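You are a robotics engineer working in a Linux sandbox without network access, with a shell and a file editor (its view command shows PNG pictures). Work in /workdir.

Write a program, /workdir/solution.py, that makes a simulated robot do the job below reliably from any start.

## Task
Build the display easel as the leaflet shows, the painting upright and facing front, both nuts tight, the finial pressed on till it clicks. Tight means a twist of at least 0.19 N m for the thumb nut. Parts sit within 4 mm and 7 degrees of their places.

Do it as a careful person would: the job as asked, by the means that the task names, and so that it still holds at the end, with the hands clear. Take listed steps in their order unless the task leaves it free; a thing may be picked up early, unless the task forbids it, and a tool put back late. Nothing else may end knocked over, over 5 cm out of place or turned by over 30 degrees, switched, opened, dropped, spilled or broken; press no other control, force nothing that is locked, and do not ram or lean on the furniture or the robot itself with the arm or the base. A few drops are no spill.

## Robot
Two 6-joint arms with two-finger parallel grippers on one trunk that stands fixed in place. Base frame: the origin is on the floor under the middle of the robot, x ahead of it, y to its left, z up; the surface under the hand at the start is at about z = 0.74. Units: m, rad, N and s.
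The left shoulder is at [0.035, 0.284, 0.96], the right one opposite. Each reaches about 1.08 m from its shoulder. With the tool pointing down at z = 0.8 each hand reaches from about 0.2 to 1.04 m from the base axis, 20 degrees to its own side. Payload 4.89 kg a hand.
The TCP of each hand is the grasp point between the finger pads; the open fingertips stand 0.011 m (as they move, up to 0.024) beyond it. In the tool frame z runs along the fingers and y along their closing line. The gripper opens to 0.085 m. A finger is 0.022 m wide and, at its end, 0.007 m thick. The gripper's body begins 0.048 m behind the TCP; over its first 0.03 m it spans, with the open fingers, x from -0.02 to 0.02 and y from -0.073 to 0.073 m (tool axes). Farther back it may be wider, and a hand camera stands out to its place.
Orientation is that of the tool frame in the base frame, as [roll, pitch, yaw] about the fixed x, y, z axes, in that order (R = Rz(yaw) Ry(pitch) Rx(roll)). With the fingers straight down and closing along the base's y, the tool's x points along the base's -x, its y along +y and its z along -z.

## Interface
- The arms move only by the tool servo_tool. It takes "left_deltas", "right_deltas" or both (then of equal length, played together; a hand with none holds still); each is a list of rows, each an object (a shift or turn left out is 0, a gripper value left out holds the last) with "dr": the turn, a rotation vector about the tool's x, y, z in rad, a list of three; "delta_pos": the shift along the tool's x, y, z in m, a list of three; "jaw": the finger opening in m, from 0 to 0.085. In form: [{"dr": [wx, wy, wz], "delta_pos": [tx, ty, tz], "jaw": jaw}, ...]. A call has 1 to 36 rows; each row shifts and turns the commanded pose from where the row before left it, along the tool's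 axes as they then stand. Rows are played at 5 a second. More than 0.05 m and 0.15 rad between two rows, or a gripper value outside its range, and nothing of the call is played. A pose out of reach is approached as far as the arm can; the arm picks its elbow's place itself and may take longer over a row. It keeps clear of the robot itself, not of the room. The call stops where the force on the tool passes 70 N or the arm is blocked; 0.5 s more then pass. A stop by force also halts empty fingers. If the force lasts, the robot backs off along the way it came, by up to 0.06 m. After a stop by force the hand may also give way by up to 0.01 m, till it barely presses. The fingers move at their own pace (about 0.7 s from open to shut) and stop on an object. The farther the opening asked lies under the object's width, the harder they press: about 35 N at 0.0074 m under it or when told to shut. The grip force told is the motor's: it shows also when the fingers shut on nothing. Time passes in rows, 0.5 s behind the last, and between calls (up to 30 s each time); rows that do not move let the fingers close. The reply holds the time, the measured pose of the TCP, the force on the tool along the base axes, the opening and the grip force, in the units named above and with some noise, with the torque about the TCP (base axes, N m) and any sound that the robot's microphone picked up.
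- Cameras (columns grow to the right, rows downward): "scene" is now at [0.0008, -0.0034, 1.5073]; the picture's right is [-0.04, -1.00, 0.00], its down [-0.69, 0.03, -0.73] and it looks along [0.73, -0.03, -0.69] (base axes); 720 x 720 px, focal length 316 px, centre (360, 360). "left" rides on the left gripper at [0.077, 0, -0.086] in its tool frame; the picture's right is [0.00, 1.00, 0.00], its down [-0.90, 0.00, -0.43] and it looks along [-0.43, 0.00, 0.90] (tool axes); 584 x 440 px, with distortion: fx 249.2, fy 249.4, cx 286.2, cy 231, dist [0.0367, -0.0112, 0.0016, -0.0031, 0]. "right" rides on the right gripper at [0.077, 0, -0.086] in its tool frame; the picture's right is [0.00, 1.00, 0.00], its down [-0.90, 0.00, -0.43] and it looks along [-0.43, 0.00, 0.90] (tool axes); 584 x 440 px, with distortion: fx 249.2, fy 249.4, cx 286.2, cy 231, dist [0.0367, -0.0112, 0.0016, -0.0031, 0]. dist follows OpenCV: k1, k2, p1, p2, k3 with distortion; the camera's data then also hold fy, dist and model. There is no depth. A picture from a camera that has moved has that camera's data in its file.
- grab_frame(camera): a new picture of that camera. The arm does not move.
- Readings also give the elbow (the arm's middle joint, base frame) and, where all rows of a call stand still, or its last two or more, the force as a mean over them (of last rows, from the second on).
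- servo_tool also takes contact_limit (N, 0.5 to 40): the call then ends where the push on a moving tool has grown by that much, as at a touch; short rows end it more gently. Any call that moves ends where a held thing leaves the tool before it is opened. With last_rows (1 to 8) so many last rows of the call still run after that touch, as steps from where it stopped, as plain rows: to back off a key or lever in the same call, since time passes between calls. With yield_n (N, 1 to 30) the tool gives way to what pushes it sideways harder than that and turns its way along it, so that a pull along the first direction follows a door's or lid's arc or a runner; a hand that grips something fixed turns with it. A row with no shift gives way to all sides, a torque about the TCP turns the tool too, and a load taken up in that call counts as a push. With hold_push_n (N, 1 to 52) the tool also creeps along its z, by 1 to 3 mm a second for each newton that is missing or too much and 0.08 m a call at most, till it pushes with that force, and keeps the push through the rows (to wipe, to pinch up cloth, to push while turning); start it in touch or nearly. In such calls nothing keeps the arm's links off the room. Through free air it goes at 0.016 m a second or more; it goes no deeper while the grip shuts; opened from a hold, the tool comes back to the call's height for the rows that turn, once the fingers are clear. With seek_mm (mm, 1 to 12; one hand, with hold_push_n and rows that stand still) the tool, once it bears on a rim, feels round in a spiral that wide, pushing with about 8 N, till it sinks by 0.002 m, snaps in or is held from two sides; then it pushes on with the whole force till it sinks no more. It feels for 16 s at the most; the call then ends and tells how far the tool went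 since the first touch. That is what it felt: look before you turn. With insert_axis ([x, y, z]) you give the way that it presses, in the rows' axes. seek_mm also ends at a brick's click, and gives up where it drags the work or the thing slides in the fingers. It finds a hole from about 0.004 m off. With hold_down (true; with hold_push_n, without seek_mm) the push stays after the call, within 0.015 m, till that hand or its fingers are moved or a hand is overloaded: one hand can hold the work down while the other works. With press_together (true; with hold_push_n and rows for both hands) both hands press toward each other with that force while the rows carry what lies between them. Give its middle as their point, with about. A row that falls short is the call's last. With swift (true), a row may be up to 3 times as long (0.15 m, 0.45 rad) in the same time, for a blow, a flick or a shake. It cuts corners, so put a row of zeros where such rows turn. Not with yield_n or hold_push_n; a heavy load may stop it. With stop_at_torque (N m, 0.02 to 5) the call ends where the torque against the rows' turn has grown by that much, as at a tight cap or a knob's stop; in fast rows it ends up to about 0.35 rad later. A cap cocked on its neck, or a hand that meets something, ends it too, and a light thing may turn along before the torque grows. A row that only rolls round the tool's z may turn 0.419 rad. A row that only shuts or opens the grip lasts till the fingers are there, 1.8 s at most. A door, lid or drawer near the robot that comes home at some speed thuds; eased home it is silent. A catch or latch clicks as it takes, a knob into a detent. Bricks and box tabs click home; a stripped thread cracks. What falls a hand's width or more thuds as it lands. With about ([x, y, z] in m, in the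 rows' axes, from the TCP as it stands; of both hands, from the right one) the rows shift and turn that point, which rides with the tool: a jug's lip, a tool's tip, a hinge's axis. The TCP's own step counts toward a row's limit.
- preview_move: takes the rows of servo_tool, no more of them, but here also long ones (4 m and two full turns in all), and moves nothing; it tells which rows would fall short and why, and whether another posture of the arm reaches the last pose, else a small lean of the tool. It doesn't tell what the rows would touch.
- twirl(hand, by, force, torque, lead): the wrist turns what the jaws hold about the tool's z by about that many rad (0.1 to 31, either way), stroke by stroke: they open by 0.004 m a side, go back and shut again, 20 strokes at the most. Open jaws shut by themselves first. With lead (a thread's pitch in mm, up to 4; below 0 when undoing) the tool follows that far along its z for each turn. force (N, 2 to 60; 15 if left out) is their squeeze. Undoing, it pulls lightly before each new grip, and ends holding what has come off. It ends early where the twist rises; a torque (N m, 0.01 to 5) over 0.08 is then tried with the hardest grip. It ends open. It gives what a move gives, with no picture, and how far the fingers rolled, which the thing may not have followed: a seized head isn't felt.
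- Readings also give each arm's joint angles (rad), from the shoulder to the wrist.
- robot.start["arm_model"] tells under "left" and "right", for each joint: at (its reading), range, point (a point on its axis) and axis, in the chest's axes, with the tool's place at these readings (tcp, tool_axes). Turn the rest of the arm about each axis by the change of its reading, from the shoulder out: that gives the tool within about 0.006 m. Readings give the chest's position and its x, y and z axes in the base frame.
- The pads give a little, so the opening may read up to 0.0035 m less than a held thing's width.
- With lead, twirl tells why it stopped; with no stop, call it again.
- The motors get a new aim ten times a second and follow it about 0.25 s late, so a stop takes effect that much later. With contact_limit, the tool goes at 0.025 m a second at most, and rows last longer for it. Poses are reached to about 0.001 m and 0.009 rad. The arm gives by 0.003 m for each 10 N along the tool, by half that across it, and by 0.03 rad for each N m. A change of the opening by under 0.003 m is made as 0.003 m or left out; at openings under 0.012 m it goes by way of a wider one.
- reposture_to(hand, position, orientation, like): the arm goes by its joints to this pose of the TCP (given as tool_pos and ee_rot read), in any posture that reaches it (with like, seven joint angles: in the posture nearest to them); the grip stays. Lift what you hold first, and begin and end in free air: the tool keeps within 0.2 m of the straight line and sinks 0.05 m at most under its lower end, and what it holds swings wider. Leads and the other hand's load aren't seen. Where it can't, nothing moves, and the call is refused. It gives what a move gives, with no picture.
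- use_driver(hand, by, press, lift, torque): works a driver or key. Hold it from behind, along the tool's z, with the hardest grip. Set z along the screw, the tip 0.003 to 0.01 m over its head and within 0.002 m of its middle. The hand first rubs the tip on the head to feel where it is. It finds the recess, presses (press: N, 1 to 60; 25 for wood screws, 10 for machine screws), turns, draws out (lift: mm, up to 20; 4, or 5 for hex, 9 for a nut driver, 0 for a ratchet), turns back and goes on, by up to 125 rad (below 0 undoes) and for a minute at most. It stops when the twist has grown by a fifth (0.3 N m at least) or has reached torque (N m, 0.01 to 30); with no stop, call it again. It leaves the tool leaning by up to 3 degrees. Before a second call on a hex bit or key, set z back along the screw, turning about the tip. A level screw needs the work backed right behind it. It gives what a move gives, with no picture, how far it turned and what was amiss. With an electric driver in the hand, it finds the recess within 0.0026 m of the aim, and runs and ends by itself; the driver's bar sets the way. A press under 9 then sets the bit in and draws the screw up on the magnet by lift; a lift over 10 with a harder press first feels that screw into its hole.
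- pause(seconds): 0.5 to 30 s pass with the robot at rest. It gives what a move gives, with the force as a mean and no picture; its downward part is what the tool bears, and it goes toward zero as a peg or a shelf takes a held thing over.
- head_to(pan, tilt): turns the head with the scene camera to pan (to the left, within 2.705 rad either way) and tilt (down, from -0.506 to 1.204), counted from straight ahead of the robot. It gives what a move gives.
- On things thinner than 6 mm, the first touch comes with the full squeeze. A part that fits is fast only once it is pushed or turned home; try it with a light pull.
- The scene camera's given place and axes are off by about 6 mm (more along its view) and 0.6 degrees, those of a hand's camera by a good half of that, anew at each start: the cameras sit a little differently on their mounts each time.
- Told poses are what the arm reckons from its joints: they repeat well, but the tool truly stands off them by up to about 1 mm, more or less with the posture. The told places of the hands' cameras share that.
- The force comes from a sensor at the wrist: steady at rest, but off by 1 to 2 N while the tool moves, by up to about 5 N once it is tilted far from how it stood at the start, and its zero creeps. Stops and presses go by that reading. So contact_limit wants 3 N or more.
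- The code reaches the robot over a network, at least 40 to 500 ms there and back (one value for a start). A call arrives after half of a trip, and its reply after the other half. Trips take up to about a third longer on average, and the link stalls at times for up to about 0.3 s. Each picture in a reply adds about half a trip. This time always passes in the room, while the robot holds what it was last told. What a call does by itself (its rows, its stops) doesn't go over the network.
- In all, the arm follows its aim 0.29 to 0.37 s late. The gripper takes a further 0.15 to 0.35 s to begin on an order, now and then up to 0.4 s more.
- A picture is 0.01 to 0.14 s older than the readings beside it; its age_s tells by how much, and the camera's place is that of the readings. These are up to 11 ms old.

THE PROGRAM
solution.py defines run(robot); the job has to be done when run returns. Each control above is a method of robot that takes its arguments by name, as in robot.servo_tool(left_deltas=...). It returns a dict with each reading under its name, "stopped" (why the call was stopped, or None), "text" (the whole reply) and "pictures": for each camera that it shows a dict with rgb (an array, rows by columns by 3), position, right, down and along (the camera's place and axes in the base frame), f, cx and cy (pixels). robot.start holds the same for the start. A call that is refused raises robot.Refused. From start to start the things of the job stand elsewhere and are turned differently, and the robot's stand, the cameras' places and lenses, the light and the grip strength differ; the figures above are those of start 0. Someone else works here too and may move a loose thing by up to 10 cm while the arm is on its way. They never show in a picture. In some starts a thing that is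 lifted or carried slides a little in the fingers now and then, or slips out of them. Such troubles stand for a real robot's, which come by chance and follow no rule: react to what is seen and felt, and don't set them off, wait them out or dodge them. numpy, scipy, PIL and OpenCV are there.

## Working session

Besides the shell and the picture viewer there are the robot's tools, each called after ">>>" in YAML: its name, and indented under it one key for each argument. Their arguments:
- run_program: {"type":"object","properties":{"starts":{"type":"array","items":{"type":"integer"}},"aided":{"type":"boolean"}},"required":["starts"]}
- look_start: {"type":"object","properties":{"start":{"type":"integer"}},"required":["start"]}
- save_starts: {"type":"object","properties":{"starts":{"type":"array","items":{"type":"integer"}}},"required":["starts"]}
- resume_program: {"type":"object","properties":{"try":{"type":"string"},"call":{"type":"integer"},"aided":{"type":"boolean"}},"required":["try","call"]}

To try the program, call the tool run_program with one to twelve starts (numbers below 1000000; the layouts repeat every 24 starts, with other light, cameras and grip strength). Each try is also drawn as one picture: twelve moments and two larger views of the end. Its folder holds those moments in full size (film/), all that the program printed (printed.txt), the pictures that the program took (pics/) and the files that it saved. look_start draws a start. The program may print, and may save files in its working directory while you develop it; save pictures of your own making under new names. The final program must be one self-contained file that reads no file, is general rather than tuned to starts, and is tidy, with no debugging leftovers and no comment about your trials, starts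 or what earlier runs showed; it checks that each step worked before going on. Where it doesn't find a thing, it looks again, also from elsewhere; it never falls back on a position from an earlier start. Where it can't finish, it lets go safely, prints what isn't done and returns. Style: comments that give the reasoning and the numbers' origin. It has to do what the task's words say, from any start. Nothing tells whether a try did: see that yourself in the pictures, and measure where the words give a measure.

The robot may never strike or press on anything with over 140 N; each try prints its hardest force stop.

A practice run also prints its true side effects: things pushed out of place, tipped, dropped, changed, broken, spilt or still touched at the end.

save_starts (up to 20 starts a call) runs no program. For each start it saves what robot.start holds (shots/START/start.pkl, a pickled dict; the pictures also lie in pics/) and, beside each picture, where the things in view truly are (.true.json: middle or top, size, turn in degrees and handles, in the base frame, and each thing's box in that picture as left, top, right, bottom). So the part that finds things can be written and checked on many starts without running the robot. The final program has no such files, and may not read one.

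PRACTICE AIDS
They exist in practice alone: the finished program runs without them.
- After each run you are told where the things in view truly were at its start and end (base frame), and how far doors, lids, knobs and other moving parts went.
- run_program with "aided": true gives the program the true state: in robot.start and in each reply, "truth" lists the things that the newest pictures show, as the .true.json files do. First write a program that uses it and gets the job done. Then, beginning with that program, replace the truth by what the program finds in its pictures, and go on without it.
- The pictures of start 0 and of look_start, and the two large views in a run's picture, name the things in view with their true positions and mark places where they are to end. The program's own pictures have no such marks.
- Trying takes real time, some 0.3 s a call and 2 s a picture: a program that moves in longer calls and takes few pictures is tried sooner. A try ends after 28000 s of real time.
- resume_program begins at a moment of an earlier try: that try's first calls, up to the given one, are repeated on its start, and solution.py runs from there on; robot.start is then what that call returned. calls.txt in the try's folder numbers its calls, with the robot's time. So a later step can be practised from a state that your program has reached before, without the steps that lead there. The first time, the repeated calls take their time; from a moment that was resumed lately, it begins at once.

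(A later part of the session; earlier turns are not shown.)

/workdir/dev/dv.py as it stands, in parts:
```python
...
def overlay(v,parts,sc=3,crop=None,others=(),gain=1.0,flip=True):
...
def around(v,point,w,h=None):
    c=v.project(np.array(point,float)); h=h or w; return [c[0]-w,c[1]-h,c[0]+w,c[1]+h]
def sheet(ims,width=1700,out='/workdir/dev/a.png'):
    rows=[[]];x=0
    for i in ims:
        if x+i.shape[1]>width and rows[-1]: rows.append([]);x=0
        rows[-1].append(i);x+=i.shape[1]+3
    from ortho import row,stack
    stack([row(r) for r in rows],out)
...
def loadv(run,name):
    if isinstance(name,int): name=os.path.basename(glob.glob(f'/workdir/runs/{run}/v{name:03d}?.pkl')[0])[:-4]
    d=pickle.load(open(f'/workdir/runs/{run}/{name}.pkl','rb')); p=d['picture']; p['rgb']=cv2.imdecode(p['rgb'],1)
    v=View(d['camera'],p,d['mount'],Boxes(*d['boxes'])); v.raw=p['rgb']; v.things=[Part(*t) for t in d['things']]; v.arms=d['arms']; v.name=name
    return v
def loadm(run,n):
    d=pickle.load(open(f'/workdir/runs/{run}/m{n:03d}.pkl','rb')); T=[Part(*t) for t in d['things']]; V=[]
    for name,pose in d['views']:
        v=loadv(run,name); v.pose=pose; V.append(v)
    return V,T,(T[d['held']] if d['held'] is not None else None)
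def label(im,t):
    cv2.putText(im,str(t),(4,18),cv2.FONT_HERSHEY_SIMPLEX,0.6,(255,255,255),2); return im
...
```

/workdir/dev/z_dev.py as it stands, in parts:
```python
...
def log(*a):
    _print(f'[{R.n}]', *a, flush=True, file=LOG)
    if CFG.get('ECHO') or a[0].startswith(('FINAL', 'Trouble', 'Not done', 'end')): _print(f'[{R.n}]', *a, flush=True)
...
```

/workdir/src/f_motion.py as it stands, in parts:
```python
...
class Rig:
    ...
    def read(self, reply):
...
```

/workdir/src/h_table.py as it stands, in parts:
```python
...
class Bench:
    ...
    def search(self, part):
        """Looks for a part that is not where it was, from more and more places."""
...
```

>>> run_program:
  starts: [0,1,7,9,10,11,12,13]
  aided: true

```text
start 0: the program ran to its end; ended at 1627 s after 674 calls; force stops 0; side effects: none; picture: runs/024_start0/film.png
truly, at the start (base frame, m): easel base middle [0.78, -0.03, 0.756], turned 13.0 degrees; easel upright middle [0.732, 0.135, 0.747], turned -86.0 degrees; easel upright middle [0.766, 0.222, 0.747], turned -71.0 degrees; easel mast middle [0.874, 0.306, 0.747], turned -91.0 degrees; ledge peg middle [0.97, -0.345, 0.751], turned -90.0 degrees; ledge peg middle [0.97, -0.393, 0.751], turned -90.0 degrees; easel ledge middle [0.713, -0.272, 0.751], turned -98.0 degrees; lighthouse painting middle [0.971, -0.204, 0.797], turned -83.0 degrees; canvas clamp middle [0.871, -0.219, 0.752], turned -85.0 degrees; easel top rail middle [0.794, -0.305, 0.746], turned -89.0 degrees; thumb nut middle [0.735, 0.353, 0.747], turned -45.0 degrees; thumb nut middle [0.831, 0.351, 0.747], turned -79.0 degrees; mast finial middle [1.026, 0.382, 0.754], turned -127.0 degrees
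truly, at the end (base frame, m): easel base middle [0.727, -0.02, 0.756], turned -89.0 degrees; easel upright middle [0.749, 0.065, 0.858], turned -89.0 degrees; easel upright middle [0.754, -0.105, 0.858], turned -90.0 degrees; easel mast middle [0.751, -0.02, 0.867], turned -89.0 degrees; ledge peg middle [0.729, -0.105, 0.798], turned -92.0 degrees; ledge peg middle [0.723, 0.064, 0.798], turned -88.0 degrees; easel ledge middle [0.738, -0.02, 0.815], turned -89.0 degrees; lighthouse painting middle [0.729, -0.02, 0.865], turned -89.0 degrees; canvas clamp middle [0.74, -0.02, 0.92], turned -89.0 degrees; easel top rail middle [0.751, -0.021, 0.951], turned 91.0 degrees; thumb nut middle [0.749, 0.065, 0.964], turned 15.0 degrees; thumb nut middle [0.753, -0.105, 0.964], turned -84.0 degrees; mast finial middle [0.75, -0.02, 0.99], turned 142.0 degrees
[19] Trouble: the base is not where it should be
[490] Trouble: could not make out how the right nut is held
[513] Trouble: could not make out how the right nut is held
[674] FINAL leftupright[0,-2,0]t0y0 mast[0,-1,0]t1y0 rightupright[0,1,0]t0y-1 rightpeg[0,0,-2]t94y-3 leftpeg[1,-3,-2]t94y1 ledge[0,-1,-1]t3y0 painting[0,-2,1]t83y0 clamp[0,-2,2]t2y0 rail[1,-1,-1]t0y0 leftnut[0,-2,-1]t0 rightnut[0,0,-1]t0 finial[0,-2,-1]t1
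[674] end t=1626 cpu=129

start 1: the program crashed; ended at 599 s after 311 calls; force stops 0; side effects: none; picture: runs/024_start1/film.png
truly, at the start (base frame, m): easel base middle [0.837, 0.07, 0.756], turned -30.0 degrees; easel upright middle [0.897, 0.245, 0.747], turned -85.0 degrees; easel upright middle [0.937, 0.296, 0.747], turned -89.0 degrees; easel mast middle [0.863, 0.363, 0.747], turned -101.0 degrees; ledge peg middle [0.961, -0.307, 0.751], turned -122.0 degrees; ledge peg middle [0.936, -0.347, 0.751], turned -122.0 degrees; easel ledge middle [0.756, -0.286, 0.751], turned -89.0 degrees; lighthouse painting middle [1.027, -0.189, 0.797], turned -111.0 degrees; canvas clamp middle [1.03, 0.012, 0.752], turned -9.0 degrees; easel top rail middle [0.853, -0.355, 0.746], turned -84.0 degrees; thumb nut middle [0.73, 0.47, 0.747], turned 148.0 degrees; thumb nut middle [0.809, 0.436, 0.747], turned -60.0 degrees; mast finial middle [0.946, 0.447, 0.754], turned -55.0 degrees
truly, at the end (base frame, m): easel base middle [0.741, 0.011, 0.756], turned -89.0 degrees; easel upright middle [0.767, -0.074, 0.858], turned -89.0 degrees; easel upright middle [0.765, 0.096, 0.858], turned -89.0 degrees; easel mast middle [0.766, 0.011, 0.867], turned -89.0 degrees; ledge peg middle [0.705, -0.029, 0.783], turned -88.0 degrees; ledge peg middle [0.742, -0.073, 0.798], turned -89.0 degrees; easel ledge middle [0.756, -0.286, 0.751], turned -89.0 degrees; lighthouse painting middle [1.027, -0.189, 0.797], turned -111.0 degrees; canvas clamp middle [0.89, 0.004, 0.752], turned -90.0 degrees; easel top rail middle [0.853, -0.355, 0.746], turned -84.0 degrees; thumb nut middle [0.73, 0.47, 0.747], turned 148.0 degrees; thumb nut middle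 [0.809, 0.436, 0.747], turned -60.0 degrees; mast finial middle [0.946, 0.447, 0.754], turned -55.0 degrees; peg rest middle [0.702, -0.054, 0.777], turned -88.0 degrees
[192] Trouble: the upright is not where it should be
[278] Trouble: the peg is not where it should be
[311] Trouble: the peg is nowhere to be seen
Traceback (most recent call last):
  File "solution.py", line 1874, in run
    try: _run(R)
         ~~~~^^^
  File "solution.py", line 1738, in run
    builder.build()
    ~~~~~~~~~~~~~^^
  File "solution.py", line 1724, in build
    self.attempt(self.install, step)
    ~~~~~~~~~~~~^^^^^^^^^^^^^^^^^^^^
  File "solution.py", line 1854, in attempt
    _attempt(self, action, *a)
    ~~~~~~~~^^^^^^^^^^^^^^^^^^
  File "solution.py", line 1711, in attempt
    return action(*arguments)
  File "solution.py", line 1682, in install
    arm = self.fetch(step)
  File "solution.py", line 1637, in fetch
    grasp, part = min(options, key=lambda option: option[0].cost if option[0] else np.inf)
                  ~~~^^^^^^^^^^^^^^^^^^^^^^^^^^^^^^^^^^^^^^^^^^^^^^^^^^^^^^^^^^^^^^^^^^^^^
ValueError: min() iterable argument is empty

start 7: the program ran to its end; ended at 291 s after 151 calls; force stops 0; side effects: none; picture: runs/024_start7/film.png
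truly, at the start (base frame, m): easel base middle [0.845, 0.078, 0.756], turned -3.0 degrees; easel upright middle [0.913, 0.237, 0.747], turned -99.0 degrees; easel upright middle [0.858, 0.299, 0.747], turned -94.0 degrees; easel mast middle [0.846, 0.359, 0.747], turned -83.0 degrees; ledge peg middle [0.916, -0.173, 0.751], turned -90.0 degrees; ledge peg middle [0.916, -0.221, 0.751], turned -90.0 degrees; easel ledge middle [0.746, -0.381, 0.751], turned 95.0 degrees; lighthouse painting middle [1.023, -0.122, 0.797], turned -83.0 degrees; canvas clamp middle [0.812, -0.162, 0.752], turned -12.0 degrees; easel top rail middle [0.839, -0.354, 0.746], turned 102.0 degrees; thumb nut middle [0.818, 0.417, 0.747], turned 57.0 degrees; thumb nut middle [0.869, 0.473, 0.747], turned -145.0 degrees; mast finial middle [1.033, 0.388, 0.754], turned -112.0 degrees
truly, at the end (base frame, m): easel base middle [0.741, 0.008, 0.756], turned -89.0 degrees; easel upright middle [0.764, 0.094, 0.858], turned -89.0 degrees; easel upright middle [1.0, 0.048, 0.747], turned 64.0 degrees; easel mast middle [0.766, 0.009, 0.867], turned -89.0 degrees; ledge peg middle [0.916, -0.173, 0.751], turned -90.0 degrees; ledge peg middle [0.916, -0.221, 0.751], turned -90.0 degrees; easel ledge middle [0.746, -0.381, 0.751], turned 95.0 degrees; lighthouse painting middle [1.023, -0.122, 0.797], turned -83.0 degrees; canvas clamp middle [0.812, -0.162, 0.752], turned -12.0 degrees; easel top rail middle [0.839, -0.354, 0.746], turned 102.0 degrees; thumb nut middle [0.818, 0.417, 0.747], turned 57.0 degrees; thumb nut middle [0.869, 0.473, 0.747], turned -145.0 degrees; mast finial middle [1.033, 0.388, 0.754], turned -112.0 degrees
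[141] Trouble: the upright is not where it should be
[150] Trouble: no way to move the upright
[150] Trouble: no way to move the upright
[150] Not done: right upright, right peg, left peg, ledge, painting, clamp, rail, left nut, right nut, finial
[151] FINAL leftupright[-1,-1,0]t0y0 mast[-1,0,0]t0y0
[151] end t=288 cpu=53

start 9: the program ran to its end; ended at 1368 s after 710 calls; force stops 0; side effects: none; picture: runs/024_start9/film.png
truly, at the start (base frame, m): easel base middle [0.825, 0.043, 0.756], turned -88.0 degrees; easel upright middle [0.888, 0.221, 0.747], turned -91.0 degrees; easel upright middle [0.804, 0.268, 0.747], turned -90.0 degrees; easel mast middle [0.851, 0.32, 0.747], turned -83.0 degrees; ledge peg middle [0.864, -0.283, 0.751], turned -87.0 degrees; ledge peg middle [0.866, -0.331, 0.751], turned -88.0 degrees; easel ledge middle [0.677, -0.061, 0.751], turned 94.0 degrees; lighthouse painting middle [0.974, -0.206, 0.797], turned -92.0 degrees; canvas clamp middle [0.857, -0.158, 0.752], turned -155.0 degrees; easel top rail middle [0.729, -0.354, 0.746], turned -129.0 degrees; thumb nut middle [0.809, 0.406, 0.747], turned 161.0 degrees; thumb nut middle [0.846, 0.462, 0.747], turned -88.0 degrees; mast finial middle [0.885, 0.397, 0.754], turned 18.0 degrees
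truly, at the end (base frame, m): easel base middle [0.717, 0.021, 0.756], turned -90.0 degrees; easel upright middle [0.742, -0.063, 0.858], turned -91.0 degrees; easel upright middle [0.741, 0.107, 0.858], turned -90.0 degrees; easel mast middle [0.741, 0.021, 0.867], turned -90.0 degrees; ledge peg middle [0.716, -0.063, 0.798], turned -92.0 degrees; ledge peg middle [0.717, 0.106, 0.798], turned -90.0 degrees; easel ledge middle [0.728, 0.022, 0.815], turned -90.0 degrees; lighthouse painting middle [0.719, 0.021, 0.865], turned -90.0 degrees; canvas clamp middle [0.73, 0.021, 0.92], turned -90.0 degrees; easel top rail middle [0.74, 0.021, 0.951], turned -90.0 degrees; thumb nut middle [0.742, -0.063, 0.964], turned -150.0 degrees; thumb nut middle [0.741, 0.107, 0.964], turned -25.0 degrees; mast finial middle [0.739, 0.021, 0.99], turned -73.0 degrees; peg rest middle [0.861, -0.307, 0.745], turned -88.0 degrees
[710] FINAL leftupright[-1,-1,0]t0y0 mast[0,-1,0]t1y0 rightupright[-1,0,0]t0y-1 rightpeg[-1,-1,-2]t94y-2 leftpeg[0,0,-2]t94y0 ledge[-1,0,-1]t3y0 painting[0,-2,1]t84y0 clamp[0,-2,2]t2y0 rail[0,-2,-1]t0y0 leftnut[-1,-1,-1]t0 rightnut[-1,0,-1]t0 finial[0,-3,-1]t1
[710] end t=1368 cpu=101

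start 10: the program ran to its end; ended at 1126 s after 633 calls; force stops 0; side effects: none; picture: runs/024_start10/film.png
truly, at the start (base frame, m): easel base middle [0.84, -0.024, 0.756], turned -3.0 degrees; easel upright middle [0.886, 0.156, 0.747], turned -121.0 degrees; easel upright middle [0.783, 0.296, 0.747], turned -90.0 degrees; easel mast middle [0.867, 0.345, 0.747], turned -87.0 degrees; ledge peg middle [0.907, -0.293, 0.751], turned -94.0 degrees; ledge peg middle [0.903, -0.34, 0.751], turned -94.0 degrees; easel ledge middle [0.713, -0.322, 0.751], turned -94.0 degrees; lighthouse painting middle [1.038, -0.216, 0.797], turned -96.0 degrees; canvas clamp middle [0.666, -0.003, 0.752], turned -72.0 degrees; easel top rail middle [0.803, -0.235, 0.746], turned -94.0 degrees; thumb nut middle [0.676, 0.375, 0.747], turned -6.0 degrees; thumb nut middle [0.871, 0.413, 0.747], turned -112.0 degrees; mast finial middle [1.052, 0.423, 0.754], turned -75.0 degrees
truly, at the end (base frame, m): easel base middle [0.711, 0.019, 0.756], turned -89.0 degrees; easel upright middle [0.737, -0.065, 0.858], turned -89.0 degrees; easel upright middle [0.733, 0.105, 0.858], turned -89.0 degrees; easel mast middle [0.734, 0.02, 0.867], turned -89.0 degrees; ledge peg middle [0.712, -0.065, 0.798], turned -91.0 degrees; easel ledge middle [0.722, 0.019, 0.815], turned -88.0 degrees; lighthouse painting middle [0.712, 0.02, 0.864], turned -88.0 degrees; canvas clamp middle [0.723, 0.019, 0.92], turned -88.0 degrees; easel top rail middle [0.733, 0.019, 0.951], turned -88.0 degrees; thumb nut middle [0.714, 0.199, 0.747], turned -134.0 degrees; thumb nut middle [0.923, 0.39, 0.747], turned -160.0 degrees; mast finial middle [1.052, 0.423,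 0.754], turned -75.0 degrees; peg rest middle [0.9, -0.316, 0.745], turned -93.0 degrees
[48] Trouble: the base is not where it should be
[62] Trouble: the base is not where it should be
[578] Trouble: the nut is not where it should be
[603] Trouble: could not make out how the left nut is held
[626] Trouble: could not make out how the left nut is held
[632] Not done: left nut, right nut, finial
[633] FINAL leftupright[-1,-2,0]t1y0 mast[-1,-2,0]t1y0 rightupright[-1,0,0]t1y0 rightpeg[-1,-1,-2]t95y-2 leftpeg[169,-1,-2]t95y-2 ledge[0,-1,-1]t3y1 painting[-1,-3,0]t84y1 clamp[0,-3,2]t1y1 rail[0,-3,-1]t1y1
[633] end t=1126 cpu=110

start 11: the program ran to its end; ended at 1526 s after 744 calls; force stops 0; side effects: none; picture: runs/024_start11/film.png
truly, at the start (base frame, m): easel base middle [0.906, -0.097, 0.756], turned -6.0 degrees; easel upright middle [0.929, 0.109, 0.747], turned -77.0 degrees; easel upright middle [0.818, 0.2, 0.747], turned -94.0 degrees; easel mast middle [0.862, 0.266, 0.747], turned -93.0 degrees; ledge peg middle [0.987, -0.409, 0.751], turned -93.0 degrees; ledge peg middle [0.985, -0.457, 0.751], turned -93.0 degrees; easel ledge middle [0.725, -0.318, 0.751], turned -93.0 degrees; lighthouse painting middle [1.042, -0.279, 0.797], turned -62.0 degrees; canvas clamp middle [0.721, -0.133, 0.752], turned 30.0 degrees; easel top rail middle [0.845, -0.34, 0.746], turned -85.0 degrees; thumb nut middle [0.753, 0.316, 0.747], turned -67.0 degrees; thumb nut middle [0.932, 0.359, 0.747], turned 172.0 degrees; mast finial middle [0.872, 0.347, 0.754], turned -83.0 degrees
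truly, at the end (base frame, m): easel base middle [0.745, 0.04, 0.756], turned -88.0 degrees; easel upright middle [0.773, -0.044, 0.858], turned -89.0 degrees; easel upright middle [0.768, 0.126, 0.858], turned -89.0 degrees; easel mast middle [0.769, 0.041, 0.867], turned -88.0 degrees; ledge peg middle [0.746, -0.045, 0.798], turned -89.0 degrees; ledge peg middle [0.741, 0.125, 0.798], turned -89.0 degrees; easel ledge middle [0.756, 0.041, 0.815], turned -88.0 degrees; lighthouse painting middle [0.748, 0.039, 0.865], turned -88.0 degrees; canvas clamp middle [0.759, 0.04, 0.92], turned -88.0 degrees; easel top rail middle [0.769, 0.04, 0.951], turned 92.0 degrees; thumb nut middle [0.772, -0.044, 0.964], turned -13.0 degrees; thumb nut middle [0.767, 0.126, 0.964], turned -123.0 degrees; mast finial middle [0.768, 0.04, 0.99], turned -172.0 degrees
[19] Trouble: the upright is not where it should be
[744] FINAL leftupright[0,1,0]t0y-1 mast[0,-1,0]t1y0 rightupright[0,0,0]t0y-1 rightpeg[0,-2,-2]t94y-1 leftpeg[0,-1,-2]t94y-1 ledge[-1,0,-1]t3y0 painting[1,-1,1]t83y0 clamp[0,-1,2]t2y0 rail[1,-1,-1]t0y0 leftnut[0,0,-1]t0 rightnut[0,-1,-1]t0 finial[1,-2,-1]t1
[744] end t=1526 cpu=110

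start 12: the program ran to its end; ended at 1619 s after 622 calls; force stops 0; side effects: none; picture: runs/024_start12/film.png
truly, at the start (base frame, m): easel base middle [0.822, 0.03, 0.756], turned -2.0 degrees; easel upright middle [0.901, 0.195, 0.747], turned -93.0 degrees; easel upright middle [0.81, 0.257, 0.747], turned -90.0 degrees; easel mast middle [0.815, 0.306, 0.747], turned -92.0 degrees; ledge peg middle [0.893, -0.306, 0.751], turned -97.0 degrees; ledge peg middle [0.887, -0.354, 0.751], turned -97.0 degrees; easel ledge middle [0.717, -0.37, 0.751], turned 0.0 degrees; lighthouse painting middle [0.995, -0.278, 0.797], turned -73.0 degrees; canvas clamp middle [0.757, -0.138, 0.752], turned 129.0 degrees; easel top rail middle [0.94, -0.163, 0.746], turned 3.0 degrees; thumb nut middle [0.829, 0.453, 0.747], turned -96.0 degrees; thumb nut middle [0.758, 0.356, 0.747], turned -121.0 degrees; mast finial middle [1.003, 0.281, 0.754], turned -119.0 degrees; peg rest middle [0.886, -0.33, 0.745], turned -97.0 degrees; canvas holder middle [0.995, -0.278, 0.752], turned -73.0 degrees
truly, at the end (base frame, m): easel base middle [0.728, 0.041, 0.756], turned -90.0 degrees; easel upright middle [0.753, -0.044, 0.858], turned -91.0 degrees; easel upright middle [0.753, 0.126, 0.858], turned -90.0 degrees; easel mast middle [0.752, 0.04, 0.867], turned -90.0 degrees; ledge peg middle [0.726, -0.045, 0.798], turned -90.0 degrees; easel ledge middle [0.739, 0.041, 0.815], turned -90.0 degrees; lighthouse painting middle [0.73, 0.041, 0.865], turned -90.0 degrees; canvas clamp middle [0.741, 0.04, 0.92], turned -90.0 degrees; easel top rail middle [0.751, 0.04, 0.951], turned 90.0 degrees; thumb nut middle [0.752, 0.126, 0.964],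 turned -34.0 degrees; thumb nut middle [0.752, -0.044, 0.964], turned -65.0 degrees; mast finial middle [0.75, 0.04, 0.99], turned 153.0 degrees; peg rest middle [0.886, -0.328, 0.745], turned -98.0 degrees
[622] FINAL leftupright[0,0,0]t0y0 mast[1,-1,0]t1y0 rightupright[0,0,0]t0y-1 rightpeg[1,-2,-2]t95y0 leftpeg[1,-2,-2]t95y1 ledge[0,0,-1]t3y0 painting[0,-2,1]t84y0 clamp[1,-2,2]t2y0 rail[1,-2,-1]t0y0 leftnut[0,-1,-1]t0 rightnut[0,-1,-1]t0 finial[1,-3,-1]t1
[622] end t=1618 cpu=95

start 13: the program ran to its end; ended at 1546 s after 650 calls; force stops 0; side effects: none; picture: runs/024_start13/film.png
truly, at the start (base frame, m): easel base middle [0.825, -0.007, 0.756], turned -78.0 degrees; easel upright middle [0.799, 0.172, 0.747], turned -88.0 degrees; easel upright middle [0.838, 0.244, 0.747], turned -100.0 degrees; easel mast middle [0.829, 0.305, 0.747], turned -90.0 degrees; ledge peg middle [0.875, -0.343, 0.751], turned -99.0 degrees; ledge peg middle [0.868, -0.391, 0.751], turned -99.0 degrees; easel ledge middle [0.727, -0.307, 0.751], turned -89.0 degrees; lighthouse painting middle [0.943, -0.238, 0.797], turned -92.0 degrees; canvas clamp middle [1.004, 0.079, 0.752], turned -63.0 degrees; easel top rail middle [0.792, -0.302, 0.746], turned -88.0 degrees; thumb nut middle [0.676, 0.346, 0.747], turned -110.0 degrees; thumb nut middle [0.815, 0.359, 0.747], turned -121.0 degrees; mast finial middle [0.988, 0.276, 0.754], turned 64.0 degrees; peg rest middle [0.867, -0.367, 0.745], turned -99.0 degrees; canvas holder middle [0.943, -0.238, 0.752], turned -92.0 degrees
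truly, at the end (base frame, m): easel base middle [0.715, 0.022, 0.756], turned -92.0 degrees; easel upright middle [0.742, 0.106, 0.858], turned -92.0 degrees; easel upright middle [0.738, -0.063, 0.858], turned -92.0 degrees; easel mast middle [0.739, 0.021, 0.867], turned -92.0 degrees; ledge peg middle [0.715, 0.107, 0.798], turned -92.0 degrees; ledge peg middle [0.711, -0.062, 0.798], turned -94.0 degrees; easel ledge middle [0.726, 0.021, 0.815], turned -92.0 degrees; lighthouse painting middle [0.717, 0.02, 0.865], turned -92.0 degrees; canvas clamp middle [0.729, 0.021, 0.92], turned -92.0 degrees; easel top rail middle [0.739, 0.021, 0.951], turned 89.0 degrees; thumb nut middle [0.742, 0.106, 0.964], turned -50.0 degrees; thumb nut middle [0.737, -0.063, 0.964], turned -57.0 degrees; mast finial middle [0.738, 0.021, 0.99], turned -27.0 degrees; peg rest middle [0.868, -0.363, 0.745], turned -99.0 degrees
[73] Trouble: the mast is not where it should be
[650] FINAL leftupright[0,-1,0]t0y0 mast[0,-1,0]t0y0 rightupright[-1,1,0]t0y0 rightpeg[-1,-1,-2]t94y-2 leftpeg[0,-3,-2]t95y0 ledge[1,0,-1]t3y0 painting[2,-2,1]t83y0 clamp[1,-1,2]t2y0 rail[0,-1,-1]t0y1 leftnut[0,-1,-1]t0 rightnut[-1,0,-1]t0 finial[0,-2,-1]t0
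[650] end t=1546 cpu=94
```

```bash
cd /workdir; for s in 1 7 10 0 11 13; do echo "--- $s"; grep -B5 -A1 "Trouble" runs/024_start$s/log.txt | cut -c1-135; done; grep -c ok dev/mc1.txt; grep FAIL dev/mc1.txt
```

```text
--- 1
[178]  held 19.9
[182] pick upright left 0 [790. 250. 747.] z [-0.2 -0.  -1. ]  t=356
[191]  held 19.9
[192] SOUND ['heard: thud']
[192] STOP stopped in row 10 (left hand): the held thing left the tool; the commanded pose is now the measured one
[192] Trouble: the upright is not where it should be
[201] pick upright left 0 [782. 241. 747.] z [-0.2  0.  -1. ]  t=391
--
[273]  meas peg 0.64 e[1,0,1] hand  base [0.1 0.2 0.1] 0.69
[273]  check right peg [-0.3 -0.1 -1.   2.4  0.  -0.8] fill [1.0, 1.0]
[275] == done rightpeg call 275 t=518
[275] pick peg right 0 [ 961. -307.  751.] z [ 0.4 -0.3 -0.9]  t=518
[277]  look False 0.03 fill 0.00 [1.9 1.7 0. ]
[278] Trouble: the peg is not where it should be
[311] Trouble: the peg is nowhere to be seen
--- 7
[131] == done mast call 131 t=249
[131] pick upright left 0 [858. 299. 747.] z [-0.2  0.  -1. ]  t=249
[140]  held 20.0
[141] SOUND ['heard: thud, thud']
[141] STOP stopped in row 19 (left hand): the held thing left the tool; the commanded pose is now the measured one
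[141] Trouble: the upright is not where it should be
[150] Trouble: no way to move the upright
[150] Trouble: no way to move the upright
[150] Not done: right upright, right peg, left peg, ledge, painting, clamp, rail, left nut, right nut, finial
--- 10
[14] == done survey call 14 t=33
[14] pick clamp right 0 [666.  -3. 752.] z [ 0.2  0.1 -1. ]  t=33
[23]  held 52.0
[27] pick base left 0 [841. -24. 756.] z [ 0.6 -0.  -0.8]  t=84
[37]  held 42.8
[48] Trouble: the base is not where it should be
[62] Trouble: the base is not where it should be
[76] == done place_base call 76 t=209
--
[573]  meas rail 0.59 e[0,-1,0] hand  base [ 0.3 -0.6  0. ] 0.81
[573]  check rail [ 1.  -3.4  0.3  0.1 -0.1  0.2] fill [1.0, 1.0]
[575] == done rail call 575 t=974
[575] pick nut left 3 [870. 413. 747.] z [ 0.  0. -1.]  t=974
[577]  look False 0.02 fill 0.00 [-0.8 -0.6  0. ]
[578] Trouble: the nut is not where it should be
[587] pick nut left 3 [676. 375. 747.] z [ 0.  0. -1.]  t=1000
[594]  look True 0.43 fill 1.00 [-0.1 -0.5  0. ]
[596]  held 26.0
[603]  meas nut 0.29 e[0,0,0] hand [-0.5 -0.4  0.7  0.   0.   0. ] base [-1.1  1.   0. ] 0.64
[603] Trouble: could not make out how the left nut is held
[609] pick nut left 0 [715. 200. 747.] z [ 0.  0. -1.]  t=1060
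[611]  look True 0.45 fill 1.00 [-0.5 -1.   0. ]
[613]  look True 0.30 fill 1.00 [ 0.1 -0.2  0. ]
[616]  look True 0.35 fill 1.00 [0.2 0.  0. ]
[618]  held 26.0
[626]  meas nut 0.28 e[0,0,0] hand [-0.2  0.3  0.4 -0.  -0.  -0. ] base [ 0.1 -0.2 -0. ] 0.62
[626] Trouble: could not make out how the left nut is held
[632] Not done: left nut, right nut, finial
--- 0
[14] survey []
[14] == done survey call 14 t=34
[14] pick base left 0 [780. -29. 756.] z [ 0.6  0.1 -0.8]  t=34
[18]  look False 0.04 fill 0.71 [1.4 0.5 0. ]
[19] Trouble: the base is not where it should be
[28] pick base left 0 [860. -52. 756.] z [ 0.6  0.1 -0.8]  t=94
--
[475]  look True 0.38 fill 1.00 [-2.6  0.5  0. ]
[477]  look True 0.36 fill 1.00 [-2.3  0.8  0. ]
[480]  look True 0.41 fill 1.00 [-2.4  0.8  0. ]
[482]  held 24.1
[490]  meas nut 0.30 e[1,0,1] hand [ 0.7  2.6  0.3  0.  -0.   0. ] base [0.4 0.4 0.2] 0.62
[490] Trouble: could not make out how the right nut is held
[496] pick nut right 0 [ 715. -200.  747.] z [ 0.  0. -1.]  t=1117
[500]  look True 0.33 fill 1.00 [0.2 0.3 0. ]
[503]  look True 0.40 fill 1.00 [0.2 0.2 0. ]
[505]  held 25.5
[513]  meas nut 0.28 e[0,-1,0] hand [ 0.5  0.3  1.  -0.   0.   0. ] base [-0.2 -0.1 -0. ] 0.62
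[513] Trouble: could not make out how the right nut is held
[521] pick nut right 0 [ 715. -200.  747.] z [ 0.  0. -1.]  t=1199
--- 11
[14] survey []
[14] == done survey call 14 t=32
[14] pick upright left 0 [930. 108. 747.] z [ 0.2  0.  -1. ]  t=32
[18]  look False 0.03 fill 0.66 [-1.   2.4  0. ]
[19] Trouble: the upright is not where it should be
[28] pick upright left 0 [832.  89. 747.] z [-0.1 -0.  -1. ]  t=91
--- 13
[66]  meas upright 0.63 e[0,0,0] hand  base [-0.3 -0.1  0.1] 0.70
[66]  check left upright [-0.1  0.1  0.1  0.   0.   0.5] fill [1.0, 1.0]
[68] == done leftupright call 68 t=180
[68] pick mast left 0 [829. 306. 747.] z [-0.2 -0.  -1. ]  t=180
[72]  look False 0.62 fill 0.79 [ 0.  -3.6  0. ]
[73] Trouble: the mast is not where it should be
[82] pick mast left 0 [757. 303. 747.] z [-0.2  0.  -1. ]  t=211
639
FAIL 0 left peg 2 [ 979. -304.  747.] -90 no way to move the peg 0s
FAIL 2 left peg 0 [1062. -415.  747.] -109 no way to move the peg 0s
FAIL 3 base 0 [ 930. -107.  756.] -120 no way to turn the base 0s
FAIL 6 left peg 1 [ 999. -379.  747.] -127 no way to move the peg 0s
FAIL 7 left peg 1 [938. -81. 747.] -90 no way to move the peg 0s
FAIL 12 right upright 2 [960. 135. 747.] -94 no way to move the upright 1s
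FAIL 12 left peg 1 [ 917. -395.  747.] -98 no way to move the peg 0s
FAIL 14 mast 0 [867. 318. 747.] -89 no way to move the mast 2s
FAIL 19 base 0 [942. -60. 756.] -83 no way to turn the base 4s
```

```bash
cd /workdir/dev; export OMP_NUM_THREADS=1 OPENBLAS_NUM_THREADS=1; grep -A22 "pick peg" ../runs/024_start1/log.txt | head -24| cut -c1-130; grep -A4 "pick peg" ../runs/02[34]*/log.txt | grep held | awk '{print $3}' | tr '\n' ' '; ls ../runs/024_start1/v2[3-6]* | xargs -n1 basename | tr '\n' ' '
```

```text
[246] pick peg right 0 [ 936. -348.  750.] z [ 0.4 -0.3 -0.9]  t=468
[248]  look True 0.42 fill 1.00 [ 1.3 -1.1  0. ]
[250]  look True 0.39 fill 1.00 [ 0.8 -0.5  0.2]
[253]  look True 0.36 fill 1.00 [ 1.9 -1.   0.2]
[255]  held 18.5
[259]  meas peg 0.58 e[0,0,1] hand [ 0.2 -2.3  1.8 -0.4 -0.1 -0.1] base [ 0.   0.  -0.1] 0.63
[265]  meas peg 0.56 e[1,0,1] hand [-0.1  0.4 -0.5  0.1 -0.   0.1] base [ 0.1  0.  -0. ] 0.71
[266]  steady [ 1.7 -0.7  0.4]
[267]  push short -0.3 dF [-0.1  0.1 -0.5]
[268]  steady [ 1.5 -0.7  0.1]
[269]  push short 0.3 dF [-0.5  0.   0.2]
[273]  meas peg 0.64 e[1,0,1] hand  base [0.1 0.2 0.1] 0.69
[273]  check right peg [-0.3 -0.1 -1.   2.4  0.  -0.8] fill [1.0, 1.0]
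[275] == done rightpeg call 275 t=518
[275] pick peg right 0 [ 961. -307.  751.] z [ 0.4 -0.3 -0.9]  t=518
[277]  look False 0.03 fill 0.00 [1.9 1.7 0. ]
[278] Trouble: the peg is not where it should be
[311] Trouble: the peg is nowhere to be seen
15.6 15.6 15.6 15.6 15.5 15.5 15.5 15.5 15.5 15.5 15.6 15.6 15.6 15.6 18.5 16.0 15.6 15.6 15.6 15.7 15.7 15.5 15.5 15.6 15.6 v232l.pkl v233r.pkl v238l.pkl v239r.pkl v243l.pkl v244r.pkl v248r.pkl v250r.pkl v253r.pkl v257r.pkl v259l.pkl v264l.pkl v265r.pkl 
```

```bash
cd /workdir/dev; export OMP_NUM_THREADS=1 OPENBLAS_NUM_THREADS=1; cat > t.py <<'EOF'
from mock import *
ims=[]
for n in (253,259):
    v=loadv('024_start1',n); p=min([t for t in v.things if t.kind=='peg'],key=lambda t:norm(t.middle-v.arms[1][0][:3,3]))
    ims.append(label(overlay(v,[],3,around(v,p.middle,95,70),gain=2 if n==253 else 1.3),n))
import re
for run in ('024_start9',):
    L=open(f'/workdir/runs/{run}/log.txt').read(); n=int(re.search(r'\[(\d+)\] pick peg',L).group(1))
    v=loadv(run,n+7); p=min([t for t in v.things if t.kind=='peg'],key=lambda t:norm(t.middle-v.arms[1][0][:3,3])); ims.append(overlay(v,[],3,around(v,p.middle,95,70),gain=2))
    for w in (n+2,):
        v=loadv(run,w); ims.append(overlay(v,v.things,3,around(v,p.middle,95,70),gain=2))
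V,T,H=loadm('024_start10',603)
for v in V[:2]: ims.append(overlay(v,T,3,around(v,H.middle,95,70),gain=1.5))
sheet(ims,1750)
EOF
python t.py
```

```text
(no output)
```

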